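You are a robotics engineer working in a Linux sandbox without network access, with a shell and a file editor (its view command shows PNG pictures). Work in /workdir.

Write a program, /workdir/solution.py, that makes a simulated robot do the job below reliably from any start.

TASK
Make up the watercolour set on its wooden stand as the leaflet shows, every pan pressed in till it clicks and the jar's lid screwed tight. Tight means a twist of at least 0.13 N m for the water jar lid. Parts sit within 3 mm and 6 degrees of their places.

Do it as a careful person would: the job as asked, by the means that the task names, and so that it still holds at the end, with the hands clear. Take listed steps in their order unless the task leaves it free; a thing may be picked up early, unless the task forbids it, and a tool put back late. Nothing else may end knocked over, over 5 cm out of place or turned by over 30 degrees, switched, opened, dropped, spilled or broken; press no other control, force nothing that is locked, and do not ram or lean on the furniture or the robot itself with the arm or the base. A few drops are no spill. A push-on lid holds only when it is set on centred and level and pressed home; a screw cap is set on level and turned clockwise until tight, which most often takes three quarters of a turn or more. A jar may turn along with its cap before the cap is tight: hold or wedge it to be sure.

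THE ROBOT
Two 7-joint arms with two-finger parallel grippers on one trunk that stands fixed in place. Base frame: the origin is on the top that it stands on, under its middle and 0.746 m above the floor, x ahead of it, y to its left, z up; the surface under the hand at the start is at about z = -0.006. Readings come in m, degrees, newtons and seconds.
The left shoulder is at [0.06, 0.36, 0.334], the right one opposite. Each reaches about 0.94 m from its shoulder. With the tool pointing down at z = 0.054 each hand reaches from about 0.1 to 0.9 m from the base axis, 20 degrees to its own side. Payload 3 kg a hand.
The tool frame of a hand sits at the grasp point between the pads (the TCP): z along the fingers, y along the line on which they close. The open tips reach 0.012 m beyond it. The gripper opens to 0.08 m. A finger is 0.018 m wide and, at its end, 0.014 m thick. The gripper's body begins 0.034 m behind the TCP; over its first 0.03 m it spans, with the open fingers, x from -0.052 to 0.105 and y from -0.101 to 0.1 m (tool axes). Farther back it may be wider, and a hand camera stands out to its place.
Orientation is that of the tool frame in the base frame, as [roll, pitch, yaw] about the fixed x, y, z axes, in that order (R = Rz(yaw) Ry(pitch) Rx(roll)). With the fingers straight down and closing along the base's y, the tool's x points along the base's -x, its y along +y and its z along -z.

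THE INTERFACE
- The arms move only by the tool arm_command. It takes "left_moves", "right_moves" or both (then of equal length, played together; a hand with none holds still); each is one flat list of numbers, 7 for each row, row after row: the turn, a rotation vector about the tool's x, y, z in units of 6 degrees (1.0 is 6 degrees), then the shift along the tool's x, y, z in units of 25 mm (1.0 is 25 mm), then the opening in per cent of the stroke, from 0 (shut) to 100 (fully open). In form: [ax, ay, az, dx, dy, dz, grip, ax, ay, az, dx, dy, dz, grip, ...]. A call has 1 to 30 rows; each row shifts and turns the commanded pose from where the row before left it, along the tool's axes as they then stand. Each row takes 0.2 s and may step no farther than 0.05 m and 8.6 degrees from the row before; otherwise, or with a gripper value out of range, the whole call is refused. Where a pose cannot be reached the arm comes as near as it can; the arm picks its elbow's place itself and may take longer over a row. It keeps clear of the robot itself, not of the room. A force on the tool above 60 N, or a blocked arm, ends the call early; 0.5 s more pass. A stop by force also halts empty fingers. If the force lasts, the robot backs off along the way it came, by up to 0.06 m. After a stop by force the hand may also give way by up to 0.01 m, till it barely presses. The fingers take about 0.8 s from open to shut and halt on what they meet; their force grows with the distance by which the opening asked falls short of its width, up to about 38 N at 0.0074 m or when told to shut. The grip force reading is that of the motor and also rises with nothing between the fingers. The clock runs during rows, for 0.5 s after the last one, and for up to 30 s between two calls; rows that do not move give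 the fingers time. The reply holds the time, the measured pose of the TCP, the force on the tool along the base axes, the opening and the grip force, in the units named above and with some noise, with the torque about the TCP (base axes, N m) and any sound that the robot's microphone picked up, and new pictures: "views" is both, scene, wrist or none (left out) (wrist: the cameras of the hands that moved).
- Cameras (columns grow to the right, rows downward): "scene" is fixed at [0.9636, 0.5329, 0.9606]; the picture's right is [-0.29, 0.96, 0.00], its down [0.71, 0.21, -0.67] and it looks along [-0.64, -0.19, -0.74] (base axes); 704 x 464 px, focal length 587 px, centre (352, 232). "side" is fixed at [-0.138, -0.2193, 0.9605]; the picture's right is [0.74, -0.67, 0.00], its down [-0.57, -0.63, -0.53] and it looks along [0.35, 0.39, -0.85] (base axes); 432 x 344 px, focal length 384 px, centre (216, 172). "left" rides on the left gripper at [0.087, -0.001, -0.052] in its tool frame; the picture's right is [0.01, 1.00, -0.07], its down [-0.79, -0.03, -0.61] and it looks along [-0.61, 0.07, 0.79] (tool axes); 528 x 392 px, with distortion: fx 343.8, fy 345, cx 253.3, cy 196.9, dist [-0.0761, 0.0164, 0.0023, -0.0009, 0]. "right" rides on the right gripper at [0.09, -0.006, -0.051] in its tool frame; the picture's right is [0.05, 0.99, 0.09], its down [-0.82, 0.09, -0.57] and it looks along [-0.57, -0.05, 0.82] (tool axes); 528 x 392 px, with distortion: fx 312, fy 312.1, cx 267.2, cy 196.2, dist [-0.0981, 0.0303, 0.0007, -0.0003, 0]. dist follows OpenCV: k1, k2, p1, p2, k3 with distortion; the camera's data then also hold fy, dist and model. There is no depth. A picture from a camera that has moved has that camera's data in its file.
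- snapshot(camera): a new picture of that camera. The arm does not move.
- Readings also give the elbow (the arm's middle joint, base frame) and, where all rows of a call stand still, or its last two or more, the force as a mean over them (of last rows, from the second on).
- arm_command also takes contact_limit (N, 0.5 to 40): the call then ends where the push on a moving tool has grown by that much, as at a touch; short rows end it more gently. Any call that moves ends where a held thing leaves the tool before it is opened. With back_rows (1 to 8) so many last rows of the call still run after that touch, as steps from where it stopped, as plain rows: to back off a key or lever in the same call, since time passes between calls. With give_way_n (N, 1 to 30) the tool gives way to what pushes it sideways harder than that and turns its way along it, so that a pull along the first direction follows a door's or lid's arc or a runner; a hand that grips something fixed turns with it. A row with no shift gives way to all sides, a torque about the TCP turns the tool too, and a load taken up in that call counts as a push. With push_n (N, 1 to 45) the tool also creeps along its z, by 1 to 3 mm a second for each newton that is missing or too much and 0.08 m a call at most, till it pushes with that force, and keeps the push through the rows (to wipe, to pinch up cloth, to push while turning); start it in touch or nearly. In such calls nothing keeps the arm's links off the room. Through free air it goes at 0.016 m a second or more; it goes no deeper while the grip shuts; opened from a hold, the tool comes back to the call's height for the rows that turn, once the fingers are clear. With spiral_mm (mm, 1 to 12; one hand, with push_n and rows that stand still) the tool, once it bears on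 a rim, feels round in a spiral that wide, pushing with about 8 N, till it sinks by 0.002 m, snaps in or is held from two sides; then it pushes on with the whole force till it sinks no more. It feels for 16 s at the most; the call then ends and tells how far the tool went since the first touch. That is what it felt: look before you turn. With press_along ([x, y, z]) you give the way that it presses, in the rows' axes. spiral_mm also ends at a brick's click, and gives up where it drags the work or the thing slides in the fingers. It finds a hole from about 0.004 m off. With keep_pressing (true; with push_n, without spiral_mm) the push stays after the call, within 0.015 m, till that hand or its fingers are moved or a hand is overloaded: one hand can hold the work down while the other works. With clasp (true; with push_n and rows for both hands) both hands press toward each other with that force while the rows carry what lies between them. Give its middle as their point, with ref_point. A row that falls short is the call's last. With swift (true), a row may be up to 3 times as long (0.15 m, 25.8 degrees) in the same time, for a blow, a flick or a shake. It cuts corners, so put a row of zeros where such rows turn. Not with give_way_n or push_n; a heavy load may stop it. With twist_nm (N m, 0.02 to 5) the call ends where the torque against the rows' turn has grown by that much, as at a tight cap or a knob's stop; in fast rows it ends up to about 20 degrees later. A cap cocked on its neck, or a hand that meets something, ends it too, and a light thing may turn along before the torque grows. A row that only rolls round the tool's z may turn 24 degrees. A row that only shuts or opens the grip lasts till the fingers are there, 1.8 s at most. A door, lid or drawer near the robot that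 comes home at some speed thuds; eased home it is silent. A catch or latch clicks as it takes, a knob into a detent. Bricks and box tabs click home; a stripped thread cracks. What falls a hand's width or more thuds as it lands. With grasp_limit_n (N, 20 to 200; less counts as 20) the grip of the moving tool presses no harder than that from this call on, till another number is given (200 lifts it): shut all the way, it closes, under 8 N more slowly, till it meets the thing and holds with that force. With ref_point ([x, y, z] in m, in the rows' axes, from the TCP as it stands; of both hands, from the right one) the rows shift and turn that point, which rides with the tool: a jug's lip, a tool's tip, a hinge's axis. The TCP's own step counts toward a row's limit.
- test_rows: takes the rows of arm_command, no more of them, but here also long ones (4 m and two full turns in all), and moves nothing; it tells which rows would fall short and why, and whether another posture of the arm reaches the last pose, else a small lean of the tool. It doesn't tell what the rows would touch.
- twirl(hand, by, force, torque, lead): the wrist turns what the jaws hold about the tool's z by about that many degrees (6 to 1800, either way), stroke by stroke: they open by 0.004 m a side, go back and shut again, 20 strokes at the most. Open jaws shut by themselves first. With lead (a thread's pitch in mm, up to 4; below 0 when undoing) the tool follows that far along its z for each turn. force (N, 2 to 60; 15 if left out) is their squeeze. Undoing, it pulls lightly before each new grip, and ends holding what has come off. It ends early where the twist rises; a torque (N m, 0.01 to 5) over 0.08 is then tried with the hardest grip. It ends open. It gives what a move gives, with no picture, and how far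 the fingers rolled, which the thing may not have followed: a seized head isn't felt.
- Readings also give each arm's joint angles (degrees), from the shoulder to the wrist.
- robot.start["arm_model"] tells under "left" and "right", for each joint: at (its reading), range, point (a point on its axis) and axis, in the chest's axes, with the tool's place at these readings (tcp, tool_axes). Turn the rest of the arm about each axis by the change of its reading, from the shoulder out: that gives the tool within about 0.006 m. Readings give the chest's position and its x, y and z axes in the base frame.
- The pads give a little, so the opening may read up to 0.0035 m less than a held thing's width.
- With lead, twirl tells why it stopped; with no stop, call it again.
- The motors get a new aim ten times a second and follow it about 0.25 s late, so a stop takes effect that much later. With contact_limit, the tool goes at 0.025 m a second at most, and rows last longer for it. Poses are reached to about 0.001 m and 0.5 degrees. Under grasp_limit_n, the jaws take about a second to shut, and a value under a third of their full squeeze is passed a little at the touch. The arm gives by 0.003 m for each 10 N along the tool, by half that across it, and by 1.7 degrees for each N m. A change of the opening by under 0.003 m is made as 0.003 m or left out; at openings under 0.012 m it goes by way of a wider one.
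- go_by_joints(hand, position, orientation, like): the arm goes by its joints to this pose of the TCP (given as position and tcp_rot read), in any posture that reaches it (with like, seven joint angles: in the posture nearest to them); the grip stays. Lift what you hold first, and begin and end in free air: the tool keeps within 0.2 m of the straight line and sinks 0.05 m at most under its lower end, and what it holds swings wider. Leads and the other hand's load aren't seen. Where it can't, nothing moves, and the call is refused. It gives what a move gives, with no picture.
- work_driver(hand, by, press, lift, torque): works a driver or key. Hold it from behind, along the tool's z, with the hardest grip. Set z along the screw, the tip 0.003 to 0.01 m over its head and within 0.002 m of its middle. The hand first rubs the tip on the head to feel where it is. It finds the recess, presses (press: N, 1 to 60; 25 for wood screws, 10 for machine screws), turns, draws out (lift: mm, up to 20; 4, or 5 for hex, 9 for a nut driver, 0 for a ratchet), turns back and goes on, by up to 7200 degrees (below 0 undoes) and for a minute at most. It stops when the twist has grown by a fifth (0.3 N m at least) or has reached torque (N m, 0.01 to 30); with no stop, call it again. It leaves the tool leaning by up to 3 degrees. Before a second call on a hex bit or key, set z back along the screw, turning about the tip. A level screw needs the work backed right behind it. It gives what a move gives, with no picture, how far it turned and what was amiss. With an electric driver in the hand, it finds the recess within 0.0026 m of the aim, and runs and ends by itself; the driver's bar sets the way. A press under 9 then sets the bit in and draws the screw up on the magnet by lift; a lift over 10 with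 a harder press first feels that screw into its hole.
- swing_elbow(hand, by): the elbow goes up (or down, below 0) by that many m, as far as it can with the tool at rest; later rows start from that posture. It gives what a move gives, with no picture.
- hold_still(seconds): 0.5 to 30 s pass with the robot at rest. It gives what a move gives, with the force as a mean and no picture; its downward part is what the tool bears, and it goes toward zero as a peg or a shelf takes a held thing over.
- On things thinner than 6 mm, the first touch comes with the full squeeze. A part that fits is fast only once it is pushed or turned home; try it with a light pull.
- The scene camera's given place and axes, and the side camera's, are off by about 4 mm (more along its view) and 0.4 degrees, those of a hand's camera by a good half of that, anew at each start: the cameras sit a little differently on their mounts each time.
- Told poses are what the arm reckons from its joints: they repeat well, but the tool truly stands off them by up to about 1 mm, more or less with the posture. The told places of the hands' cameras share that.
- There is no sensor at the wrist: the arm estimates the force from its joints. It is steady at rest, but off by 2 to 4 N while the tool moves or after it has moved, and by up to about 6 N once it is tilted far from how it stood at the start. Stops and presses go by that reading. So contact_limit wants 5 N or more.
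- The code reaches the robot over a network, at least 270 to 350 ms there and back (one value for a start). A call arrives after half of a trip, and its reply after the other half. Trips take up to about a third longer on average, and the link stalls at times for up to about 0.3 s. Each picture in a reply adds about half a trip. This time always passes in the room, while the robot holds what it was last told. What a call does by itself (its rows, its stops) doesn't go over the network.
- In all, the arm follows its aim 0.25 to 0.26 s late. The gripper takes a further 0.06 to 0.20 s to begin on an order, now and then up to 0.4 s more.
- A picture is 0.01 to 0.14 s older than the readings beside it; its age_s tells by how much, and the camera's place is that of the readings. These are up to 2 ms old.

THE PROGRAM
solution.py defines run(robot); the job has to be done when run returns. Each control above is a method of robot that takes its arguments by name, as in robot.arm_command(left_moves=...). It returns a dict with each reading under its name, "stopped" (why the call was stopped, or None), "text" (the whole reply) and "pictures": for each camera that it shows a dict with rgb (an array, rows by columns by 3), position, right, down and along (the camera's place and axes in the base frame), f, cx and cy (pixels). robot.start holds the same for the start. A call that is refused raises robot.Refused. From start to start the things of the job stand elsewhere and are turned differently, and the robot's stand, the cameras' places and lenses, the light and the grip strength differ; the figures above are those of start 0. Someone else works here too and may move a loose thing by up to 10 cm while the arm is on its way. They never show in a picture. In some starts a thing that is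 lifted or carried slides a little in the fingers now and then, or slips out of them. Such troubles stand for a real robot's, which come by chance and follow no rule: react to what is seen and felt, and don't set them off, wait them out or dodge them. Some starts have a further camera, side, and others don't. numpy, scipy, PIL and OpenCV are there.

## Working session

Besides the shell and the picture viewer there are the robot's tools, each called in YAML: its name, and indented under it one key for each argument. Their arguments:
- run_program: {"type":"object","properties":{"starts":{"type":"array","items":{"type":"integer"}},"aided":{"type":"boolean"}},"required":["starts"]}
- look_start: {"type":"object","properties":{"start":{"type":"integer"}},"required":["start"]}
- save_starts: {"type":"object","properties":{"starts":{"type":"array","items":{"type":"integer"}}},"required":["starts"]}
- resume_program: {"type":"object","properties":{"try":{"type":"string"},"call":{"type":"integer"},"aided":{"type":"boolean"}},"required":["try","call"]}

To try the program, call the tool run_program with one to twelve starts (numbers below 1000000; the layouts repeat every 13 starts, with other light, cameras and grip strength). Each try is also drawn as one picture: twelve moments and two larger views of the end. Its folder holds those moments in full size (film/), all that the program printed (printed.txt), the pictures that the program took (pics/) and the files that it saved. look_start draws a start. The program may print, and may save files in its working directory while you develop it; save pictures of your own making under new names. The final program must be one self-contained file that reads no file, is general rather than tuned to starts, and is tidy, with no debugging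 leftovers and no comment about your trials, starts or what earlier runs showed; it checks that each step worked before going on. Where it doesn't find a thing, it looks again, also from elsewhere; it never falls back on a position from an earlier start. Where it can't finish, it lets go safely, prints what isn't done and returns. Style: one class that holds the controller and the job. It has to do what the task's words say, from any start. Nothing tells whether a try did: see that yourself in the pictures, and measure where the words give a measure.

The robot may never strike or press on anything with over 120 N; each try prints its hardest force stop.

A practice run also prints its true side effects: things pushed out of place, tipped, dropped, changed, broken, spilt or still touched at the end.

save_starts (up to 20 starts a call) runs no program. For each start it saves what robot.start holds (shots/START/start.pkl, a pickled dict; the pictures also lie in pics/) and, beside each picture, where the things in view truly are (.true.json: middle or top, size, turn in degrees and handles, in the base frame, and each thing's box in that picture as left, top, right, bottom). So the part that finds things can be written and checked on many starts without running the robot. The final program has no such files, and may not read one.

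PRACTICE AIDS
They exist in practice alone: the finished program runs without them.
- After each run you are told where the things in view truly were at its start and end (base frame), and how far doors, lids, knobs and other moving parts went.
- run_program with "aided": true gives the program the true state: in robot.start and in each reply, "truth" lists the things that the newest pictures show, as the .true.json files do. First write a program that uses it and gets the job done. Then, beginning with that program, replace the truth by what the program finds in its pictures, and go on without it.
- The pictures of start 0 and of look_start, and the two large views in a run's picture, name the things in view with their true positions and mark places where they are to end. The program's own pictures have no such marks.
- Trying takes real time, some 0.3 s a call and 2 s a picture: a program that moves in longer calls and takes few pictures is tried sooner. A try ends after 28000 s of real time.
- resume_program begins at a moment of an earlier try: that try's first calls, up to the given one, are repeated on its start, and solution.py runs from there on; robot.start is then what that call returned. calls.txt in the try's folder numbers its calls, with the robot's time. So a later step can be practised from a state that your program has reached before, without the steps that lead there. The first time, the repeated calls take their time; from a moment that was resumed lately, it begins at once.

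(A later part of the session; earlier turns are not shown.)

```bash
cd /workdir && cat src/60*
```

```text
    # ------------------------------------------------------------ looking

    def view(self, target, distance, sides=SIDES, headings=range(0, 360, 30), leans=(12, 0, 28, -15, 45, 65)):
        """A picture of the target from the handiest pose with a free line of sight, or None; earlier leans are preferred."""
        poses = np.array([viewing(target, distance, heading, lean) for lean in leans for heading in headings])
        around = target + spots((-25, 0, 25), (-25, 0, 25), 15)
        costs = np.repeat(0.4 * np.arange(len(leans)), len(headings))
        costs += [20 * hidden(around, (pose @ LENS)[:3, 3], self.fixtures()).mean() for pose in poses]
        costs += crowding(clearance(apply(poses, gripper_points(STROKE)), 0, self.fixtures() + self.low_things()), 15, 40)
        options = []
        for side in sides:
            efforts, starts = self.best_postures(side, poses[:, None])
            options += [(cost + 1.5 * (side != self.side), side, start) for cost, start in zip(costs + efforts, starts) if cost < 20]
        for _, side, posture in sorted(options, key=lambda option: option[0])[:4]:
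            try:
                self.use(side)
                self.travel(posture)
            except RuntimeError:
                continue
            self.opening[side] = STROKE
            return self.take_picture()
        log('NO VIEW', target, distance, len(options))  #D
        return None

    def survey(self):
        """Raises both hands and takes pictures of the table from high above."""
        for self.side in SIDES:
            self.glide(shift(z=max(400 - self.tool()[Z, 3], 0)) @ self.tool(), pace=40)
        self.use('left')
        pictures = [self.view(np.array([x, y * sign, 0]), 460 / np.cos(np.radians(32 - lean)), [side], [heading * sign], [lean])
                    for side, sign in SIDES.items() for x, y, heading, lean in SURVEY]
        return [picture for picture in pictures if picture]

    def look_around(self, middle, distance):
        """Yields pictures of the table, first of the middle and then ever farther from it."""
        middle, places = middle * [1, 1, 0], spots(range(100, 501, 200), range(-540, 541, 180), 0)
        if self.backdrop:
            places = apply(self.home, spots(range(-480, 601, 180), (-230, -30, 170), -self.home[Z, 3]))
        for target in [middle, *sorted(places, key=lambda place: norm(place - middle))]:
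            picture = self.view(target, distance)
            if picture:
                yield picture

    def discover(self, finder, pictures, name):
        """What the finder makes of the pictures, with more of them taken for as long as it finds nothing."""
        more = self.look_around(np.array([350.0, 0, 0]), 520)
        while (found := finder(pictures[-8:])) is None:
            new = list(islice(more, 3))
            require(new, f'the {name} is not to be seen')
            pictures += new
        return found

    def calibrate(self, pictures, height_spread, size_spread):
        """Fits the stand's pose and size together with how the hand cameras sit, and finds their colour casts."""
        def mount(values, side):
            return self.mount[side] @ to_pose(values[7:13] if side == 'left' else values[13:19])

        def place(values, picture):
            arm_error = shift(*values[19:].reshape(-1, 3)[[other is picture for other in pictures]][0])
            eye = arm_error @ picture.told @ mount(values, picture.side)
            return moved(inv(eye) @ self.stand @ to_pose(values) @ scaling(self.size + values[6]), STAND_EDGES)

        spread = [5, 5, height_spread, 0, 0, 2, size_spread] + [2, 2, 4, 0.25, 0.25, 0.25] * 2 + [0.4] * 3 * len(pictures)
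        fit = fit_edges(pictures, place, spread, (8, 4, 3, 2), self.things()[1:])
        require(fit.quality > SURE, 'the stand cannot be measured')
        self.stand, self.size = self.stand @ to_pose(fit.values), self.size + fit.values[6]
        self.table = self.stand[Z, 3] - BOARD_HEIGHT * self.size
        self.mount = {side: mount(fit.values, side) for side in SIDES}
        for picture in pictures:
            picture.eye = picture.told @ self.mount[picture.side]
        bare = apply(self.stand, rectangle(shift(z=-BOARD_HEIGHT), *np.add(BOARD, 70), 10)[:, POINT])
        for side in SIDES:
            greys = np.vstack([np.ones((0, 3))] + [colours_at(p, bare) + 1 for p in pictures if p.side == side])
            if len(greys):
                self.cast[side] = np.median(greys / greys.mean(1, keepdims=True), 0) / TABLE_TINT
        log('calib', fit.quality, self.stand[:3, 3], heading_of(self.stand), str(round(self.size, 4)), np.abs(fit.values[19:]).max(), *[to_vector(m) for m in self.mount.values()], *self.cast.values())  #D

    def feel_stand(self):
        """The height of the stand's top, felt with the shut fingers on a bare spot."""
        try:
            self.work = self.hover_over(self.stand @ shift(45, 25), (0, 12, -12, 24), 0, sides=[self.side])
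        except RuntimeError:
            return self.stand[Z, 3]
        self.glide(backed(self.work, 7))
        self.glide(backed(self.work, -7), pace=1, contact_limit=6)
        height = apply(self.tool(), gripper_points(0))[:, Z].min()
        log('felt', height, self.stand[Z, 3])  #D
        self.withdraw()
        return height if abs(height - self.stand[Z, 3]) < 6 else self.stand[Z, 3]

    def measure_stand(self, side):
        """Calibrates a hand's camera on the stand from close by."""
        pictures = []
        outward = heading_of(shift(*self.stand[:3, 3] - SHOULDER[:3, 3] * [1, -SIDES[side], 1]), 3)
        for x, distance, swing, lean in ((0, 260, 0, 25), (-50, 190, 80, 0), (50, 190, -80, 0)):
            headings = outward + swing + np.array([0, -20, 20])
            picture = self.view((self.stand @ shift(x, -25))[:3, 3], distance, [side], headings, (lean, 12, 35, 50))
            if picture:
                before = self.stand
                self.track_stand([picture], 3)
                pictures = pictures * bool(norm(to_vector(inv(before) @ self.stand)) < 10) + [picture]
        if pictures:
            self.calibrate(pictures, 3, 0.005)
            self.stand[Z, 3] = self.feel_stand()
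            self.calibrate(pictures, 0.1, 0.001)

    def track_stand(self, pictures, height_spread=0.4):
        """Brings the stand's pose, and that of the parts on it, up to date with pictures; the first has the wider view."""
        edges, spread, solids = moved(scaling(self.size), STAND_EDGES), (3, 3, height_spread, 0, 0, 1), self.things()[1:]
        fit = fit_pose(pictures, edges, self.stand, spread, solids)
        log('  stand', fit.quality, fit.count, fit.values)  #D
        if fit.quality < SURE:
            angles = heading_of(self.stand) + np.arange(-45, 46, 1.5)
            peaks = scan(pictures[0], edges[::2], shift(*self.stand[:3, 3]), (140, 140), 2, angles, 4)
            fit = max([fit] + [fit_pose(pictures, edges, pose, spread) for _, pose in peaks], key=lambda fit: fit.quality * fit.count)
            log('  STAND AGAIN', fit.quality, fit.count, to_vector(inv(self.stand) @ fit.pose))  #D
        for part in self.parts:
            if self.on_stand(part.pose):
                part.pose = fit.pose @ inv(self.stand) @ part.pose
        self.stand = fit.pose

    def on_stand(self, pose):
        return all(np.abs((inv(self.stand) @ pose)[:2, 3]) < np.multiply(BOARD, self.size / 2))

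    def colours(self, picture, points, solids=()):
        return colours_at(picture, points, solids) / self.cast[picture.side]

    def read_leaflet(self):
        """Lists the parts in the order of the leaflet's steps, each with the seat that its plan gives it."""
        plan = self.easel @ PLAN
        wells = PAN_WELLS[0] + PAN_WELLS[1]
        for distance, swing in ((240, 0), (240, 25), (240, -25), (310, 0)):
            headings = heading_of(self.easel, Y) + swing + np.array([0, -12, 12])
            picture = self.view(plan[:3, 3], distance, SIDES, headings, (-10, -20, 0, 10))
            if not picture:
                continue
            fit = fit_pose([picture], PLAN_EDGES, plan, (8, 8, 5, 1, 1, 1))
            pans, pan_misfit = self.read_colours(picture, fit.pose, wells, spots((-4, 0, 4), (-9, 0, 9), 0), PRINTED)
            sticks, stick_misfit = self.read_colours(picture, fit.pose, NOTCHES, spots(range(-40, 41, 8), [0], 0), STICKS)
            log('leaflet', fit.quality, fit.values, pans, pan_misfit, sticks, stick_misfit)  #D
            if fit.quality > SURE and max(pan_misfit, stick_misfit) < LIKE:
                break
        else:
            raise RuntimeError('the leaflet cannot be read')

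        def add(step, model, colour, place, floor=-WELL_DEPTH):
            kinds = [resized(kind, self.size) for kind in [model] + FALLEN if kind.name == model.name]
            seat = shift(*np.multiply(place, self.size), floor * self.size + kinds[0].half[Z])
            likely = self.stand @ (shift(-320) if model.name == 'pan' else shift(290, -100))
            self.parts.append(Record(name=f'{colour} {model.name}', step=step, model=model, kinds=kinds, kind=kinds[0],
                                     colour=colour, seat=seat, pose=likely, found=False, seated=False, bedded=False,
                                     cocked=False, fast=model.name not in ('pan', 'lid'), tries=0, mirages=[]))

        for index in PAN_ORDER:
            add(index // 6, PALE_PAN if pans[index] in ('white', 'pink') else PAN, pans[index], wells[index])
        add(2, ERASER, 'pale pink', ERASER_WELL)
        for well in DISH_WELLS:
            add(2, DISH, 'white', well)
        add(2, JAR, 'light blue', JAR_WELL)
        for colour, notch in zip(sticks, NOTCHES):
            add(3, STICKS[colour], colour, notch, NOTCH_FLOOR)
        add(3, LID, 'black', JAR_WELL, LID_FLOOR)

    def read_colours(self, picture, plan, places, patch, names):
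        """Which of the colours the plan shows at each of the places, and the worst misfit."""
        costs = []
        for place in places:
            beside = spots(patch[:, X], np.multiply((-1, 1), patch[:, Y].max() + 13), 0)
            paint, wood = (self.colours(picture, apply(plan @ shift(*place), points)) for points in (patch, beside))
            light = np.median(np.append(wood.mean(1), 100)) / 100
            costs.append([min(misfit(paint / max(light, 0.05), PRINTED[name], 1, 0.2), 1e3) for name in names])
        rows, columns = linear_sum_assignment(costs)
        return [list(names)[column] for column in columns], np.array(costs)[rows, columns].max()

    def misfits(self, parts, kind, picture, pose, solids):
        """How unlike each of the parts' paint the picture is at that pose, going by the light on the floor around it."""
        ring = rectangle(shift(z=-kind.half[Z]), *2 * kind.half[:2] + 24, 8)[:, POINT]
        light = max(np.median(np.append(self.colours(picture, apply(pose, ring)).max(1), 130)) / 130, 0.2) ** 0.7
        paint = self.colours(picture, apply(pose, kind.paint), solids)
        return np.array([misfit(paint, COLOURS[kind.colour or part.colour], light, 0.35) for part in parts])

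    def strays(self, kind, picture):
        """Yields poses at which the picture shows something like the kind, lying on whatever is beneath it."""
        eye, ground = picture.eye[:3, 3], self.things() + self.supports
        floors = self.table + np.arange(34, -0.1, -0.5)
        known = [part.pose[:3, 3] + part.kind.half * UP - eye for part in self.parts if part.found and part.kind.name == kind.name]
        for pose in sightings(picture, kind, self.table + 14, 60 if kind.name == 'pan' else 15):
            ray = pose[:3, 3] + kind.half * UP - eye
            feet = eye + np.outer((floors + 2 * kind.half[Z] - eye[Z]) / ray[Z], ray) - 2 * kind.half * UP
            pose[:3, 3] = feet[np.argmax(np.r_[distances(feet[:-1], ground).min(1) <= 0, True])] + kind.half * UP
            if all(norm(np.cross(ray, top)) / norm(ray) > (13 if kind.fallen else 7) for top in known):
                yield pose

    def oddness(self, part, pose):
        """The cost of supposing a lost part far from where it was lost, on another part or at the robot's feet."""
        way = norm(pose[:2, 3] - part.pose[:2, 3])
        on_other = any(overlap(other.kind, other.pose, pose) for other in self.parts if other.found)
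        at_feet = distances(pose[:3, 3] * [1, 1, 0], PLATES + self.fixtures()).min() < 8
        return np.clip(way / 40 - 3, 0, 5) + 3 * on_other + 5 * at_feet + tilt_of(pose) / 10

    def leads(self, parts, pictures, anywhere):
        """What may be one of the parts, which are of one model: fits to the pictures with a cost for each part.

        They are looked for upright on the floor that they start on or, with anywhere, lying anyhow on anything.
        """
        picture, upright, fixtures = pictures[0], parts[0].kinds[0], self.fixtures()
        eye, solids = picture.eye[:3, 3], fixtures + self.things()
        if anywhere:
            guesses = [(upright, self.stand @ part.seat) for part in parts]
            guesses += [(kind, pose) for kind in parts[0].kinds for pose in self.strays(kind, picture)]
        else:
            count = 3 * sum(part.kind.name == upright.name for part in self.parts) + 8
            guesses = [(upright, pose) for pose in sightings(picture, upright, self.table + upright.floor, count)]
        found = []
        for kind, pose in guesses:
            if distances(pose[:3, 3], solids).min() < -4 or self.misfits(parts, kind, picture, pose, ()).min() > 3 * LIKE:
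                continue
            near = norm(pose[:3, 3] - eye) < 360
            if near or kind.long:
                fit = locate([picture], kind, pose, solids, 10 * anywhere)
            else:
                fit = fit_pose([picture], kind.contour, pose, (3, 3, 2, 0, 0, 4), solids)
            fit.pose[:3, 3] = eye + (fit.pose[:3, 3] - eye) * (pose[Z, 3] - eye[Z]) / (fit.pose[Z, 3] - eye[Z])
            if fit.quality > SURE and len(pictures) > 1:
                fit = locate(pictures, kind, fit.pose, solids, 10)
            if fit.quality > SURE and fit.shown > 0.45:
                fit.kind, fit.near, misfits = kind, near, self.misfits(parts, kind, picture, fit.pose, fixtures)
                doubt = 25 * (1 - fit.quality) + 10 * (1 - fit.shown) + 3 * kind.fallen + anywhere * self.oddness(parts[0], fit.pose)
                doubt += 3 * sum(norm(place - fit.pose[:2, 3]) < 10 for place in parts[0].mirages)
                fit.costs = np.where(misfits < LIKE, misfits + doubt, np.inf)
                found += [fit] * bool(np.isfinite(fit.costs).any())
        return found

    def close_ups(self, target, distance, twice):
        """Pictures of the target; a second one is from another side."""
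        first = self.view(target, distance)
        second = first and twice and self.view(target, distance, SIDES, heading_of(first.tool) + np.arange(-120, 121, 30))
        return [picture for picture in (first, second) if picture]

    def follow_up(self, parts, pictures, limit, anywhere):
        """Takes close looks at what the pictures suggest, and shares out what costs under the limit among the parts."""
        def straying(fit):
            """The cost of lying away from the other pans, which all start on one tray."""
            pans = seen + [part for part in self.parts if part.found and part.kind.name == 'pan']
            way = norm(fit.pose[:2, 3] - np.median([pan.pose[:2, 3] for pan in pans], 0))
            return np.clip(way / 10 - 18, 0, 12) if kind.name == 'pan' and not self.supports else 0

        kind = parts[0].kinds[0]
        leads = sorted((lead for picture in pictures for lead in self.leads(parts, [picture], anywhere)),
                       key=lambda lead: lead.costs.min())
        seen, chosen, best = [], {}, np.full(len(parts), limit)
        for _ in range(6):
            leads = [lead for lead in leads if (lead.costs < best - 2).any()]
            if not leads:
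                break
            first = target = leads[0].pose[:3, 3]
            places = np.array([lead.pose[:3, 3] for lead in leads[:2 * len(parts) - 1]])
            for _ in range(2):
                target = places[norm(places - target, axis=1) < 130].mean(0)
            close = self.close_ups(target, 205 + 4 * len(parts) + kind.half[X] / 2, anywhere)
            leads = [lead for lead in leads if norm(lead.pose[:3, 3] - first) > 15]
            for new in self.leads(parts, close, anywhere) if close else []:
                if new.near and all(new.costs.min() < old.costs.min() for old in seen if overlap(kind, old.pose, new.pose)):
                    seen = [old for old in seen if not overlap(kind, old.pose, new.pose)] + [new]
            costs = np.minimum([fit.costs + straying(fit) for fit in seen] + [np.full(len(parts), limit)] * len(parts), 100).T
            best = costs[linear_sum_assignment(costs)]
            chosen = {i: seen[k] for i, k in zip(*linear_sum_assignment(costs)) if k < len(seen)}
            settled = [fit.pose for fit in seen if fit.shown > 0.9 and fit.costs.min() < 10]
            leads = [lead for lead in leads if not any(overlap(kind, pose, lead.pose) for pose in settled)]
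        for i, fit in chosen.items():
            parts[i].kind, parts[i].pose, parts[i].found = fit.kind, fit.pose, True
            log('found', parts[i].name, fit.pose[:3, 3], round(heading_of(fit.pose)), 'q', fit.quality, fit.shown, 'cost', fit.costs[i], np.sort(fit.costs)[:2], 'FALLEN' * fit.kind.fallen, fit.kind.half, tilt_of(fit.pose))  #D

    def search(self, parts, pictures):
        """Finds parts of one model in the pictures or, failing that, in more and more of them."""
        def missing():
            return [part for part in parts if not part.found]

        for limit in (14.0, 22.0):
            if missing():
                self.follow_up(missing(), pictures, limit, False)
        more, pictures = self.look_around(min(parts, key=lambda part: part.found).pose[:3, 3], 300), list(pictures)
        for count, limit in ((5, 11.0), (100, 14.0), (0, 16.0)):
            if missing():
                self.follow_up(missing(), pictures, limit, True)
            some = islice(more, count)
            while missing() and (picture := next(some, None)):
                pictures.append(picture)
                self.follow_up(missing(), [picture], limit, True)
        for part in missing():
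            part.tries, part.mirages = part.tries + TRIES // 2, []
            raise RuntimeError(f'the {part.name} is not to be seen')

    def support_of(self, parts, margin):
        """The frame in the middle of the top of what the parts lie on, and that as a solid."""
        middle = np.median([part.pose[:3, 3] for part in parts], 0)
        poses = sorted((part.pose for part in parts), key=lambda pose: norm(pose[:3, 3] - middle))
        frame = shift(*poses[0][:2, 3], self.table + parts[0].kind.floor) @ turn(Z, heading_of(poses[0]))
        places = apply(inv(frame), [pose[:3, 3] for pose in poses])[:, :2]
        places = places[norm(places, axis=1) < 160]
        frame = frame @ shift(*(places.min(0) + places.max(0)) / 2)
        return frame, solid(frame @ shift(z=-20), (*np.ptp(places, axis=0) / 2 + margin, 20))

    def fence_off(self):
        """Notes the leaflet and all that lies behind it as out of bounds."""
        size, self.home = norm(self.easel[:3, X]), self.stand.copy()
        rear = (inv(self.home) @ self.easel)[Y, 3] + EASEL_DEPTH
        self.backdrop = [solid(self.easel @ SHEET @ scaling(1 / size) @ shift(z=-40), (*np.multiply(SHEET_SIZE, size / 2) + 4, 40)),
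                         solid(self.home @ shift(y=rear + 1000), (2000, 1000, TALL))]

    def take_stock(self):
        """Finds the stand, the leaflet and all the parts."""
        pictures = self.survey()
        self.stand, self.size = self.discover(find_stand, pictures, 'stand')
        self.calibrate(pictures, 5, 0.02)
        self.easel = self.discover(lambda some: find_easel(some, self.stand, self.table), pictures, 'leaflet')
        self.fence_off()
        log('easel', (inv(self.stand) @ self.easel)[:3, 3], heading_of(inv(self.stand) @ self.easel), norm(self.easel[:3, X]))  #D
        for side in (self.side, OTHER[self.side]):
            self.measure_stand(side)
        self.read_leaflet()
        for picture in pictures:
            picture.eye = picture.told @ self.mount[picture.side]
        for model in (PENCIL, WASH_BRUSH, ROUND_BRUSH, JAR, DISH, ERASER, LID, PAN, PALE_PAN):
            self.search([part for part in self.parts if part.model is model], pictures)
        tray, tray_solid = self.support_of([part for part in self.parts if part.kind.name == 'pan'], (35, 35))
        rack, rack_solid = self.support_of([part for part in self.parts if part.kind.long], (55, 20))
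        self.supports = [tray_solid, rack_solid]
        self.rails = [solid(rack @ shift(x * self.size, z=-15), (5, 65, 20)) for x in (-50, 50)]
        self.bare_spots = [np.r_[part.pose[:2, 3], self.table] for part in self.parts if not part.kind.floor] + [tray[:3, 3]]
```

```bash
cd /workdir && cat src/70* src/80*
```

```text
    # ------------------------------------------------------------ planning

    def efforts(self, side, tools, openings, part=None):
        """The cost of bringing the fingers to each of the tool poses, and the posture to hover in before it."""
        tracks = np.stack([backed(tools, way) for way in (HOVER, 60, 20, 0)], 1)
        costs = 5 * (1 + tools[:, Z, Z])
        things, fixtures = self.things(part) + PLATES, self.fixtures() + padded(FEET['left'] + FEET['right'], 10)
        for i, (track, opening) in enumerate(zip(tracks, openings)):
            points = gripper_points(opening)
            margins, points = 4 * (points[:, Z] < -30), apply(track, points)
            costs[i] += crowding((points[..., Z] - margins).min() - self.table, -2, 0)
            costs[i] += crowding((distances(points, things) - margins[:, None]).min((0, 1)), -1, 5).sum()
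            costs[i] += crowding(distances(points, fixtures).min(), 2, 20)
            costs[i] += sum(6 / (1 + (norm(to_vector(inv(pose) @ track[-1])) / 12) ** 2) for hand, pose in self.balked if hand == side)
        starts, clear = np.zeros((len(tools), 7)), np.isfinite(costs)
        if clear.any():
            more, starts[clear] = self.best_postures(side, tracks[clear][:, [0, 2, 3]])
            costs[clear] += more
        return costs, starts

    def hover_over(self, place, leans, opening, part=None, sides=SIDES, sweep=(0,)):
        """Takes a hand over a place and returns the tool pose that has its fingertips there, with room for a sweep of turns."""
        tools = np.array([place @ tips_at(0, heading, lean, over=(-8 * np.sign(lean), 0, 11))
                          for lean in leans for heading in range(0, 360, 30 // len(sweep))])
        options = []
        for side in sides:
            costs, starts = zip(*(self.efforts(side, tools @ turn(Z, angle), [opening] * len(tools), part) for angle in sweep))
            costs = np.max(costs, 0) + np.nan_to_num(np.abs(starts[-1] - starts[0]).max(1)) / 100 + 1.5 * (side != self.side)
            options += [(cost, side, tool, start) for cost, tool, start in zip(costs, tools, starts[0])]
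        cost, side, tool, start = min(options, key=lambda option: option[0])
        require(np.isfinite(cost), 'no hand gets there')
        self.head_for(side, start, tool)
        self.opening[side] = opening
        return tool

    def head_for(self, side, posture, tool):
        """Takes an arm to the posture in which it hovers before the tool pose."""
        self.venture = side, tool
        self.use(side)
        self.travel(posture)

    def grips_at(self, part, spot=None):
        """The ways to hold the part at a spot, or else in its seat, with their costs."""
        kind, found = part.kind, []
        for hold in kind.holds:
            pose = shift(z=hold.short) @ self.stand @ part.seat if spot is None else spot
            grips = np.array([tips_at(hold.tips * self.size - kind.half[Z], *angles, hold.roll) for angles in hold.turns])
            widths = np.array([hold.width * self.size if hold.width else 2 * kind.half[X if heading % 180 else Y]
                               for heading, _ in hold.turns])
            for side in SIDES:
                costs, starts = self.efforts(side, pose @ grips, widths + LET_GO, part)
                found += [Record(cost=cost + hold.cost, side=side, hold=hold, heading=heading, lean=lean, grip=grip, width=width,
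                                 posture=start, spot=spot) for (heading, lean), grip, width, cost, start
                          in zip(hold.turns, grips, widths, costs, starts) if np.isfinite(cost)]
        return found

    def best_move(self, kind, takes, puts):
        """The cheapest pair of a grip to take a part with and one to put it down with that are the same hold on it."""
        moves = [Record(cost=take.cost + put.cost + 0.7 * (take.side != self.side), take=take, put=put)
                 for take in takes for put in puts if take.lean == put.lean and take.side == put.side
                 and take.hold.tips == put.hold.tips and (take.heading - put.heading) % kind.symmetry == 0]
        return min(moves, key=lambda move: move.cost, default=Record(cost=np.inf))

    def waysides(self, part, tipped=0):
        """Yields poses in which the part can be set down on a bare spot, tipped toward its base by that angle."""
        half, others = part.kind.half, self.things(part) + self.fixtures()
        shape = spots(np.linspace(-half[X], half[X], 21), np.linspace(-half[Y], half[Y], 7), 0)
        for spot in [(self.stand @ shift(65 * self.size, 25 * self.size))[:3, 3]] + self.bare_spots:
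            for heading in SQUARELY if part.kind.fallen else [0]:
                pose = shift(*spot) @ turn(Z, heading_of(self.stand) + heading)
                if distances(apply(pose, shape) + (0, 0, 7), others).min() > 5:
                    pose = pose @ turn(Y, -tipped)
                    yield shift(z=np.abs(pose[Z, :3]) @ half) @ pose

    def plan(self, part):
        """The next move for a part: onto its base if it has fallen, else to its seat; or to a spot on the way to that."""
        kind, takes = part.kind, self.grips_at(part, part.pose)
        if kind.fallen:
            puts = [put for pose in islice(self.waysides(part, 70), 12) for put in self.grips_at(part, pose)]
        else:
            puts = self.grips_at(part)
        require(takes and puts, f'no hand gets at the {part.name}')
        best = self.best_move(kind, takes, puts)
        for pose in self.waysides(part):
            if best.cost > 4 + min(take.cost for take in takes) + min(put.cost for put in puts):
                there = self.grips_at(part, pose)
                move = self.best_move(kind, takes, there)
                move.cost += self.best_move(kind, there, puts).cost + 2
                best = min(best, move, key=lambda option: option.cost)
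        require(np.isfinite(best.cost), f'no hand can bring the {part.name} to its place')
        log('PLAN', part.name, best.take.side, best.take.heading, best.put.heading, 'lean', best.take.lean, 'tips', round(best.take.hold.tips, 1), best.take.hold.roll, 'cost', best.take.cost, best.put.cost, None if best.put.spot is None else best.put.spot[:3, 3], best.take.posture.round(), best.put.posture.round())  #D
        return best


    # ------------------------------------------------------------ handling

    def offset(self, part):
        """The part's pose as seen from its seat."""
        return inv(self.stand @ part.seat) @ part.pose

    def sits(self, part):
        """Whether the part lies in its seat, fast or not."""
        kind, off = part.kind, self.offset(part)
        aside, rise = norm(off[:2, 3]), off[Z, 3] + np.abs(off[Z, :2]) @ kind.half[:2] / 2
        twist = (heading_of(off) + kind.symmetry / 2) % kind.symmetry - kind.symmetry / 2
        if kind.fallen or part.cocked or tilt_of(off) > 8 or (abs(twist) > 4 and not kind.round):
            return False
        if kind.name == 'lid':
            return aside < 3.5 and -LID_TRAVEL - 3 < rise < 3
        return aside < (5 if part.bedded and not kind.long else 2.2) and -4 < rise < 2 + CLICK_DEPTH * (kind.name == 'pan')

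    def lose(self, part):
        """Has the part looked for anew, with some doubt about the place that it was thought to be in."""
        part.found = part.seated = part.bedded = False
        part.mirages.append(part.pose[:2, 3])

    def inspect(self, part, pictures):
        """Brings a part's pose up to date with a picture from above it and maybe a closer one, and checks its seat."""
        kind = part.kind
        if self.on_stand(part.pose):
            self.track_stand(pictures)
        solids = self.things(part) + self.fixtures()
        fit = locate(pictures, kind, part.pose, solids, 6 * (len(pictures) > 1 or tilt_of(part.pose) > 4))
        last = fit_pose(pictures[-1:], kind.edges, fit.pose, (0.3, 0.3, 0, 0, 0, 0), solids)
        unlike = min(self.misfits([part], kind, picture, fit.pose, solids)[0] for picture in pictures)
        log('  track', part.name, 'q', fit.quality, last.quality, 'shown', fit.shown, 'col', unlike, fit.values, fit.pose[:3, 3])  #D
        if not (last.quality > 0.7 * SURE and fit.shown > 0.25 and unlike < LIKE):
            self.lose(part)
            raise RuntimeError(f'the {part.name} is no longer there')
        part.pose = fit.pose
        part.seated = self.sits(part)
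        if self.on_stand(part.pose) and len(pictures) > 1: log('  SEAT', part.name, part.seated, to_vector(self.offset(part)))  #D

    def arrive(self, *goals, **options):
        self.nudge(*goals, **options)
        require(norm(to_vector(inv(self.tool()) @ goals[-1])) < 3.5, 'the hand does not get there')

    def withdraw(self):
        """Draws the hand back from its work, going on where a slip stops it."""
        for _ in range(3 * (self.work is not None)):
            ways = (20, HOVER) if self.tool()[Z, 3] < self.work[Z, 3] + 20 else (HOVER,)
            if not self.glide(*(backed(self.work, way) for way in ways))['stopped']:
                break
        self.work = None

    def check_held(self):
        require(abs(self.width() - self.girth) < 3, f'the {self.held.name} slipped out of the grip')

    def take(self, part, move):
        """Looks at the part from close by and, unless it turns out to be in its seat, grips it and lifts it."""
        grip, width = move.take.grip, move.take.width
        self.head_for(move.take.side, move.take.posture, part.pose @ grip)
        self.opening[self.side] = min(width + 14, STROKE)
        pictures = [self.take_picture()]
        self.inspect(part, pictures)
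        self.work = part.pose @ grip
        self.arrive(backed(self.work, 20))
        self.inspect(part, pictures + [self.take_picture()])
        self.work = part.pose @ grip
        if not part.seated:
            others = self.things(part) + self.fixtures()
            for slack in (14, 8, LET_GO):
                self.opening[self.side] = min(width + slack, STROKE)
                if distances(apply(backed(self.work, 2), gripper_points(width + slack)), others).min() > 1:
                    break
            self.arrive(self.work, pace=4, contact_limit=9)
            self.set_opening(0)
            require(-5 < self.width() - width < 2, f'the {part.name} is not squarely in the fingers')
            hold = inv(self.tool()) @ part.pose
            pitch = to_vector(hold @ grip)[4]  # the shut fingers have squared the part up in all other respects
            self.hold = shift(*hold[:3, 3] * [1, 0, 1]) @ turn(Y, pitch) @ inv(turn_of(move.put.grip))
            self.held, self.girth = part, self.width()
            part.pose, part.bedded, part.cocked = self.tool() @ self.hold, False, False
            log('  gripped', self.width() - width, to_vector(hold @ grip), part.name, to_vector(self.hold))  #D
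        self.withdraw()

    def put(self, grip, spot):
        """Carries what is held to a spot, or else to its seat, lined up by sight; lowers it until it bears and lets go."""
        part = self.held

        def goal():
            return (self.stand @ part.seat if spot is None else spot) @ inv(self.hold)

        self.check_held()
        self.head_for(self.side, grip.posture, goal())
        pictures = []
        for ways in ((HOVER, 20), ()):
            self.check_held()
            if spot is None:
                pictures.append(self.take_picture())
                self.track_stand(pictures)
            self.work = goal()
            if ways:
                self.arrive(*(backed(self.work, way) for way in ways))
        leeway = 3.2 if part.kind.name == 'pan' else 2.2
        for aside in WIGGLES:
            aim = shift(*apply(turn(Z, heading_of(self.work, Y) - 90), [(*aside, 0)])[0]) @ self.work
            self.nudge(backed(aim, 8), pace=4, contact_limit=7)
            self.nudge(backed(aim, 7), backed(aim, -1.5), pace=1.2, contact_limit=7)
            self.check_held()
            log('  INSERT', part.name, aside, self.tool()[:3, 3] - self.work[:3, 3], self.force())  #D
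            part.bedded = spot is None and self.tool()[Z, 3] - self.work[Z, 3] < leeway
            if spot is not None or self.tool()[Z, 3] - self.work[Z, 3] < leeway + grip.hold.short:
                break
        self.let_go()

    def let_go(self):
        """Eases off and opens the fingers just clear of what they hold."""
        self.held.pose = self.work @ self.hold
        self.aim[self.side] = shift(z=self.tool()[Z, 3] - self.aim[self.side][Z, 3]) @ self.aim[self.side]
        self.set_opening(self.width() + LET_GO + 1)
        self.held = None

    def heard_click(self):
        return any('snap' in sound or 'click' in sound for sound in self.sounds)

    def leave(self, part):
        """Draws the hand back from a part, and inspects that on the way unless it has clicked home or been tipped over."""
        self.glide(backed(self.work, 20), pace=8)
        if part.kind.name == 'pan' and self.sits(part) and self.heard_click():
            part.seated = part.fast = True
        elif tilt_of(part.pose) > 45:
            part.found = False
        else:
            self.opening[self.side] = min(self.opening[self.side] + 24, STROKE)
            close = self.take_picture()
            self.withdraw()
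            self.inspect(part, [self.take_picture(), close])
        self.withdraw()

    def press(self, part):
        """Presses a pan home with the shut fingers, harder and harder until it clicks."""
        self.work = self.hover_over(self.stand @ part.seat @ shift(z=part.kind.half[Z] + CLICK_DEPTH), LEANS, 0, part)
        self.arrive(backed(self.work, 20), backed(self.work, 5))
        self.nudge(backed(self.work, 3), backed(self.work, -3), pace=2)
        for force in PRESSES:
            if not self.heard_click():
                aside, deeper = 0.4 * GIVE * self.force()[:2], GIVE * (force - abs(self.force()[Z]))
                self.glide(shift(*aside, -deeper) @ self.aim[self.side], pace=2)
        log('  PRESSED', part.name, self.heard_click(), self.force(), self.tool()[:3, 3] - self.work[:3, 3], 180 - tilt_of(self.work))  #D
        self.glide(backed(self.work, 2), pace=5)
        self.leave(part)
        require(part.fast, f'the {part.name} does not click')

    def tighten(self, part):
        """Screws the lid down on the jar, which its square well keeps from turning, until the twist has risen twice."""
        kind, travel = part.kind, LID_TRAVEL * self.size
        sunk = np.clip(-self.offset(part)[Z, 3], 0, travel)
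        place = self.stand @ part.seat @ shift(z=-kind.half[Z] / 3 - sunk)
        self.work = self.hover_over(place, [0], 2 * kind.half[X] + 14, part, sweep=(0, 35, 75))
        top = shift(z=sunk) @ self.work
        self.arrive(backed(self.work, 20))
        self.arrive(self.work, pace=4, contact_limit=9)
        rises = 0
        for _ in range(40):
            stroke = 60 if sunk < travel - 1 else 25
            reply = self.call('twirl', hand=self.side, by=stroke, force=20, torque=TIGHT, lead=LID_PITCH)
            sunk += LID_PITCH * reply.get('fingers rolled', 0) / 360
            rises = rises + 1 if 'twist' in str(reply['stopped']) else 0
            self.aim[self.side], self.work = self.tool(), shift(z=-min(sunk, travel)) @ top
            self.glide(self.work)
            if rises == 2:
                break
        log('TWIRL', rises, sunk, travel)  #D
        self.leave(part)
        part.fast = rises == 2 and part.seated and max(sunk, -self.offset(part)[Z, 3]) > 0.6 * travel
        if not part.fast:
            part.cocked, part.seated = True, False
            raise RuntimeError(f'the {part.name} does not screw down')

    def recover(self, move):
        """Gets the hand free and clear after a mishap; what it still holds goes back to where it came from."""
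        self.glide()
        if self.held and self.width() > 4 and move:
            with suppress(RuntimeError):
                self.withdraw()
                self.girth = self.width()
                self.put(move.take, self.held.pose)
            self.glide()
        if self.held and self.width() > 4:
            self.nudge(shift(z=self.table - self.tool()[Z, 3]) @ self.tool(), pace=4, contact_limit=7)
            self.work, self.held.found = self.tool(), False
            self.let_go()
        elif self.held:
            self.held.pose, self.held.found, self.held = self.tool(), False, None
        elif self.opening[self.side] == 0 and self.width() > 4:
            self.set_opening(self.width() + LET_GO + 1)
        self.withdraw()

    # ------------------------------------------------------------ the order of work

    def attempt(self, part):
        """Finds a lost part, or else moves it once and makes it fast if it is then in its seat."""
        move = self.venture = None
        self.sounds.clear()
        dump(self)  #D
        try:
            if not part.found:
                self.search([part], [])
                return
            part.tries += 1
            if not part.seated:
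                move = self.plan(part)
                self.take(part, move)
            if self.held:
                self.put(move.put, move.put.spot)
                self.leave(part)
            if part.seated and not part.fast:
                (self.press if part.kind.name == 'pan' else self.tighten)(part)
        except RuntimeError as trouble:
            log('TROUBLE', trouble)  #D
            print(f'Setback: {trouble}.')
            if self.venture:
                self.balked.append(self.venture)
            else:
                self.lose(part)
            self.recover(move)
            if part.kind.round:
                part.pose = part.pose @ turn(Z, 7)  # offers the grips between those that were weighed

    def finish(self, parts):
        """Works at the parts until all are fast in their seats: first lost ones, then those on the stand, awkward ones last."""
        while left := [part for part in parts if not (part.seated and part.fast)]:
            part = min(left, key=lambda part: (part.tries >= TRIES, part.found, not self.on_stand(part.pose), part.tries // 3))
            require(part.tries < TRIES, f'the {part.name} cannot be fitted')
            self.attempt(part)

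    def look_over(self, parts):
        """Has those of the parts inspected again that lay loose in their seats and now seem to have moved."""
        covered = ('pan', 'jar') if any(part.kind.name == 'lid' for part in parts) else ('pan',)
        for long in (False, True):
            group = [part for part in parts if part.kind.name not in covered and part.kind.long == long]
            if group and (picture := self.view(np.mean([part.pose[:3, 3] for part in group], 0), 220)):
                self.track_stand([picture])
                for part in group:
                    fit = fit_pose([picture], part.kind.edges, part.pose, (3, 3, 0, 0, 0, 3), self.things(part) + self.fixtures())
                    part.seated = fit.quality > SURE and norm(fit.values[:2]) < 2.5
                    log('  OVER', part.name, part.seated, fit.quality, fit.values)  #D

    def run(self):
        try:
            self.take_stock()
            for step in sorted({part.step for part in self.parts}):
                due = [part for part in self.parts if part.step <= step]
                self.finish(due)
                self.look_over(due)
                self.finish(due)
            print('The watercolour set is made up.')
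        except Exception as trouble:
            log(traceback.format_exc())  #D
            left = [part.name for part in self.parts if not (part.seated and part.fast)]
            print(f'Stopped, because {trouble}. Not done: {", ".join(left) or "the whole set"}.')
        with suppress(RuntimeError):
            self.recover(None)
            self.travel(PARKED)
        dump(self)  #D


def run(robot):
    WatercolourJob(robot).run()
```

```bash
cd /workdir && cat ev.py exp/drops.py exp/full.py exp/logger.py dev.py | cut -c1-260
```

```text
"""compact event list of runs"""
import sys,re
for r in sys.argv[1:]:
    print('==',r);o='';t=0
    for l in open(r+'/log.txt'):
        l=re.sub(r'\s+',' ',l).replace('[ ','[').replace(' ]',']').strip();w=l.split()
        if l.startswith('#'):
            m=re.match(r'#(\d+) (\d+)s',l)
            if m:n,t=m.groups()
            if 'REFUSED' in l:o+=' refused'
            if 'left the tool' in l:o+=' DROP'
        elif l.startswith('PLAN'):
            m=re.match(r'PLAN (.*) (l|r)\w+ (\d+) (\d+) lean (\S+) tips (\S+) (\S+) cost \S+ \S+ (N|\[)',l);print(o);o=f'#{n} {t}s {m[1][-10:]} {m[2]}{m[5]}'+(' t'+m[6])*(m[6] in('10.5','36.5'))+' VIA'*(m[8]=='[')
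        elif l.startswith('gripped'):o+=' g'+w[1]
        elif l.startswith('INSERT'):o+=' i'+re.findall(r'\[(.*?)\]',l)[0].split()[2][:4]
        elif l.startswith('SEAT'):
            v=[float(x) for x in re.findall(r'\[(.*?)\]',l)[0].split()];o+=(' ok' if 'True' in l else ' OFF')+'('+','.join(f'{x:.1f}' for x in v[:3])+''.join(f',{x:.0f}' for x in v[3:] if 'True' not in l)+')'
        elif l.startswith('OVER') and 'False' in l:o+=' <'+l[:70]+'>'
        elif l.startswith('PRESSED'):o+=(' click' if 'True' in l else ' NOCLICK')+re.findall(r'\[(.*?)\]',l)[0].split()[2][:2]
        elif l.startswith(('TROUBLE','FAILED','Traceback','STAND AG','NO VIEW','TWIRL')) or 'Error' in l:o+=(' <'+l.replace('TROUBLE ','').replace('the ','')[-34:]+'>')*(l!='TROUBLE')
        elif l.startswith('found') and o.startswith('#'):o+=' found'+str([round(float(x)) for x in re.findall(r'\[(.*?)\]',l)[0].split()])+f' c{float(w[w.index("cost")+1]):.0f}'+'F'*('FALLEN' in l)+f' T{float(w[-1]):.0f}'*(float(w[-1])>1)+f'#{n}'
    print(o,'END',t)
class Clumsy(WatercolourJob):
    """practice only: lets parts go in mid carry, by opening the fingers"""
    KEEP = None
    def take_stock(s):
        super().take_stock()
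        s.R = np.random.default_rng(int(s.table * 1e4) % 9973); s.dropped = set()
        for k in s.R.permutation(12)[3:]: s.parts[k].seated = s.parts[k].fast = True
    def search(s, parts, pictures):
        if s.supports and parts[0].tries > 5: parts[0].seated = parts[0].fast = True; log('FAILED gave up'); return
        try: super().search(parts, pictures)
        except RuntimeError:
            if not s.supports: raise
            parts[0].seated = parts[0].fast = True; log('FAILED not found')
    def look_around(s, *a): return islice(super().look_around(*a), 7)
    def look_over(s, parts): pass
    def tighten(s, part): part.fast = True
    def finish(s, parts):
        try: super().finish(parts)
        except RuntimeError as e:
            log('FAILED', e)
            for p in parts: p.seated = p.fast = True
    def put(s, grip, spot):
        k = [p is s.held for p in s.parts].index(True)
        if k in s.dropped: return super().put(grip, spot)
        s.dropped.add(k); s.check_held()
        a = s.tool()[:3, 3]; b = link_frames(s.side, grip.posture)[-1][:3, 3]; f = s.R.uniform(0.05, 1)
        q = s.joints(s.side); q = q + f * (grip.posture - q)
        if s.gaps(q[None], s.tall_things(s.side, PARKED)).min() < 15: q = grip.posture
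        s.travel(q); u = (b - a) * [1, 1, 0]; u *= s.R.uniform(5, 30) / norm(u); T = s.tool()
        if distances(T[:3, 3], s.fixtures()).min() < 130: u *= .2
        s.glide(shift(*-u) @ T)
        rows = s.rows([T, shift(*u) @ T], 45); rows[6] = rows[13] = min(100 * (s.width() + 14) / 80, 100)
        s.call('arm_command', **{s.side + '_moves': rows}); s.aim[s.side] = s.tool()
        log('TROUBLE made-drop', T[:3, 3].round()); s.venture = s.side, T
        raise RuntimeError('')
def run(robot):
    Clumsy(Spy(robot)).run()
def run(robot):
    WatercolourJob(Spy(robot)).run()

import pickle, time, traceback
_LOG = open('log.txt', 'w')
_T0 = time.time()
_SHOTS = []
def log(*a):
    _LOG.write(' '.join(np.array2string(np.asarray(x), precision=2, suppress_small=True, max_line_width=300) if isinstance(x, (np.ndarray, np.floating, float)) else str(x) for x in a) + '\n'); _LOG.flush()
class Spy:
    def __init__(s, robot):
        s.r = robot; s.start = robot.start; s.Refused = robot.Refused; s.n = 0; s.truth = robot.start.get('truth')
    def __getattr__(s, name):
        def f(**k):
            s.n += 1
            side = k.get('hand') or ('left' if 'left_moves' in k else 'right')
            o = {a: (np.round(b, 3).tolist() if isinstance(b, (list, float)) else b) for a, b in k.items() if not a.endswith('_moves') and a not in ('hand', 'orientation', 'like', 'position')}
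            try:
                r = getattr(s.r, name)(**k)
            except s.r.Refused as e:
                log(f'  #{s.n} REFUSED', name, side, np.round(k.get('position', 0), 3), np.round(k.get('like', 0)), e); raise
            x = {a: b for a, b in r.items() if not a.startswith(('left_', 'right_', 'chest', 'stopped in')) and a not in ('text', 'pictures', 'clock', 'truth', 'stops so far') and b is not None and 'allow' not in a}
            if 'clock' in r:
                q = np.array(r[side + '_joint angles'])
                log(f"  #{s.n} {r['clock']:.0f}s/{time.time()-_T0:.0f}", name[:5], side[0], np.array(r[side + '_position']) * 1000, np.round(r[side + '_tcp_rot']), 'F', np.round(r[side + '_contact_force']), 'w', round(r[side + '_gripper_width'] * 1000, 1),
                    *(['q', q.round(), 'dq', round(np.abs(q - k['like']).max())] if 'like' in k else []), o or '', x or '')
            else: log(f'  #{s.n}', name, o, x)
            if r.get('pictures'):
                s.truth = r.get('truth')
                with open('shots.pkl', 'ab') as fh: pickle.dump(dict(r, n=s.n), fh)
            return r
        return f
def dump(j, name='state.pkl'):
    with open(name, 'ab') as fh: pickle.dump(dict({k: v for k, v in vars(j).items() if k not in ('robot', 'state')}, n=j.robot.n, state={k: v for k, v in j.state.items() if k not in ('pictures', 'text')}), fh)
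def resumed(robot, run, n):
    S = []
    with open(f'/workdir/runs/{run}/state.pkl', 'rb') as f:
        while True:
            try: S.append(pickle.load(f))
            except EOFError: break
    s = [s for s in S if s['n'] <= n][-1]
    j = WatercolourJob(Spy(robot)); j.robot.n = n
    j.__dict__.update({k: v for k, v in s.items() if k not in ('state', 'n', 'aim')})
    return j
import builtins
def print(*a):
    if not str(a[0]).startswith('Setback'): builtins.print(*a)
import glob,pickle,json
exec(''.join(open(f).read() for f in sorted(glob.glob('/workdir/src/*.py'))))
def replies(run):
    out=[]
    with open(f'/workdir/runs/{run}/shots.pkl','rb') as f:
        while True:
            try: r=pickle.load(f)
            except EOFError: return out
            out+=r if isinstance(r,list) else [r]
def toolpose(r,side):
    P=shift(*np.multiply(r[side+'_position'],1000));P[:3,:3]=Rotation.from_euler('xyz',r[side+'_tcp_rot'],degrees=True).as_matrix();return P
def load(run,mount={}):
    out=[]
    for r in replies(run):
        for side,d in r['pictures'].items():
            if side in SIDES:
                p=make_picture(d,side,toolpose(r,side),r[side+'_gripper_width']*1000,mount.get(side,np.eye(4)));p.n=r.get('n');p.truth=r.get('truth');out.append(p)
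    return out
def truth(i):
    T={}
    for j in(i%13,i%13+13):
      for f in glob.glob(f'/workdir/shots/{j}/pics/*.true.json'):
        for t in json.load(open(f))['things']:
            T[(t['name'],tuple(np.round(t['centre'],2)) if 'dish' in t['name'] else 0)]=t
    return list(T.values())
def draw(p,edges,size=300,pad=12,solids=(),reach=2):
    v=match_edges(p,moved(inv(p.eye),edges),reach,solids); q=v.pixels[v.shown]
    if not len(q): return np.zeros((size,size,3),np.uint8)
    c=(q.min(0)+q.max(0))/2;k=size/((q.max(0)-q.min(0)).max()+2*pad)
    im=cv2.warpAffine((255*(p.rgb[...,::-1]/255)**.75*(.6+.4*p.free[...,None])).astype(np.uint8),np.c_[np.eye(2)*k,size/2-k*c],(size,size),flags=2)
    for a,b,w in zip(q,v.found[v.shown],v.weights[v.shown]):
        cv2.circle(im,tuple(np.round((a-c)*k+size/2).astype(int)),1,(0,255,0) if w>.5 and norm(a-b)<1 else (0,0,255),-1)
    return im
def sheet(ims,cols,out='/workdir/v/a.png'):
    H=max(i.shape[0] for i in ims);W=max(i.shape[1] for i in ims)
    M=np.zeros((H*-(-len(ims)//cols),W*cols,3),np.uint8)
    for k,i in enumerate(ims): M[k//cols*H:k//cols*H+i.shape[0],k%cols*W:k%cols*W+i.shape[1]]=i
    cv2.imwrite(out,M)
np.set_printoptions(precision=2,suppress=True,linewidth=200)
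def log(*a): print(*a)
def job(run,k=-1):
    """offline job object from a dumped state"""
    S=[]
    with open(f'/workdir/runs/{run}/state.pkl','rb') as f:
        while True:
            try:S.append(pickle.load(f))
            except EOFError:break
    j=WatercolourJob.__new__(WatercolourJob);j.__dict__.update(S[k]);return j
def pic_before(r,P,key,which=0):
    n=open(f'/workdir/runs/{r}/log.txt').readlines()
    k=[i for i,l in enumerate(n) if key in l][which];k=int([l for l in n[:k] if l.startswith('  #') and 'wrist' in l][-1].split()[0][1:]);return [p for p in P if p.n==k][0]
import re
def states(run):
    S=[]
    with open(f'/workdir/runs/{run}/state.pkl','rb') as f:
        while True:
            try:S.append(pickle.load(f))
            except EOFError:return S
def events(run,key):
    """for each log line matching key: job state before it, the line, and the pictures taken so far"""
    S=states(run);P={p.n:p for p in load(run,S[-1]['mount'])};pics=[]
    for l in open(f'/workdir/runs/{run}/log.txt'):
        if l.startswith('  #') and 'wrist' in l and int(l.split()[0][1:]) in P: pics.append(P[int(l.split()[0][1:])])
        if re.search(key,l):
            j=WatercolourJob.__new__(WatercolourJob);j.__dict__.update(pickle.loads(pickle.dumps([s for s in S if s['n']<pics[-1].n][-1])))
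            yield j,l,pics[:]
```

```bash
cd /workdir && python ev.py runs/019_start144 | cut -c1-330
```

```text
== runs/019_start144

#60 166s green pan r12 g-1.14 <made-drop [354. -126. 122.]> found[350, -114, 18] c4#77
#77 205s green pan r12 OFF(-41.5,21.2,5.8,0,0,-1) g-1.14 i0.36
#93 253s pink pan r-12 g-1.07 <made-drop [231. 146. 126.]> found[275, 132, 12] c12F#132
#132 398s pink pan r-24 VIA g-1.28 i0.46 found[372, -222, 19] c8#155
#155 481s pink pan r12 OFF(94.4,37.9,5.1,0,0,-89) g-1.07 i0.23
#171 527s brown pan r12 g-1.14 <made-drop [327. 207. 125.]> found[328, 210, 8] c2#188
#188 563s brown pan r12 g-1.07 i1.47 ok(-0.4,0.3,1.3) click6.
#212 621s ink eraser r24 g-3.77 <made-drop [361. -344. 111.]> found[422, -358, 3] c11F#229
#229 657s ink eraser r0 VIA g-1.44 i-0.6 OFF(15.1,67.7,6.6,0,0,89)
#245 691s ink eraser r-32 VIA OFF(15.6,64.8,8.4,0,0,86) g-2.97 i-1.2 found[374, -222, 19] c6#265
#265 734s ink eraser l0 OFF(15.7,69.2,5.3,0,0,-90) g-3.77 i0.21 ok(-0.7,0.1,-0.0)
#285 777s white dish r36 g-2.42 <made-drop [329. -300. 110.]> found[332, -395, 2] c4#304
#304 820s white dish r24 g-1.62 i-0.5 ok(0.5,-1.0,-0.4)
#322 853s white dish l-12 refused refused refused refused refused refused refused refused refused refused <arm refuses way>
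#344 880s white dish r47 g-1.62 <made-drop [313. -445. 144.]> found[339, -422, 3] c1#363
#363 920s white dish r24 g-2.42 i-0.3 ok(-0.3,0.6,-0.4)
#381 953s t blue jar r12 g-0.98 <made-drop [364. -512. 131.]> found[347, -557, 15] c7F#398
#398 987s t blue jar r36 VIA g-0.18 i-0.2 found[377, -221, 34] c5#418
#418 1033s t blue jar r12 OFF(-53.0,-35.1,5.5,0,0,1) g-0.98 i0.48 ok(0.0,0.3,0.2)
#436 1069s low pencil r0 g-1.56 <made-drop [488. -248. 127.]> found[487, -248, -3] c3#453 <no hand gets at yellow pencil> found[487, -248, -3] c8#460 <no hand gets at yellow pencil> found[487, -248, -3] c9#471
#471 1136s wash brush r0 g-1.56 <made-drop [454. -404. 123.]> found[466, -424, 18] c7#512
#512 1225s wash brush r12 g-1.96 i4.29 i4.49 i4.29 i4.09 i4.19 i4.29 i4.39 i4.09 ok(-0.2,-0.2,0.0)
#544 1283s ound brush r12 g-1.56 <made-drop [517. -394. 123.]> found[522, -382, -3] c9#563
#563 1318s ound brush r-12 g-0.46 i-1.4 OFF(-5.4,-0.5,0.0,0,0,0)
#581 1352s ound brush r12 OFF(-5.1,-0.8,0.0,0,0,-0) g-1.56 i-0.3 ok(-0.1,-0.0,0.0)
#599 1383s black lid r12 g-1.29 <made-drop [400. -412. 135.]> found[381, -447, 1] c6#616
#616 1414s black lid r12 g-1.29 i0.13 ok(0.3,-0.7,0.4) <no hand gets at yellow pencil> found[487, -248, -3] c14#657 <no hand gets at yellow pencil> <FAILED not found> END 1574
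```

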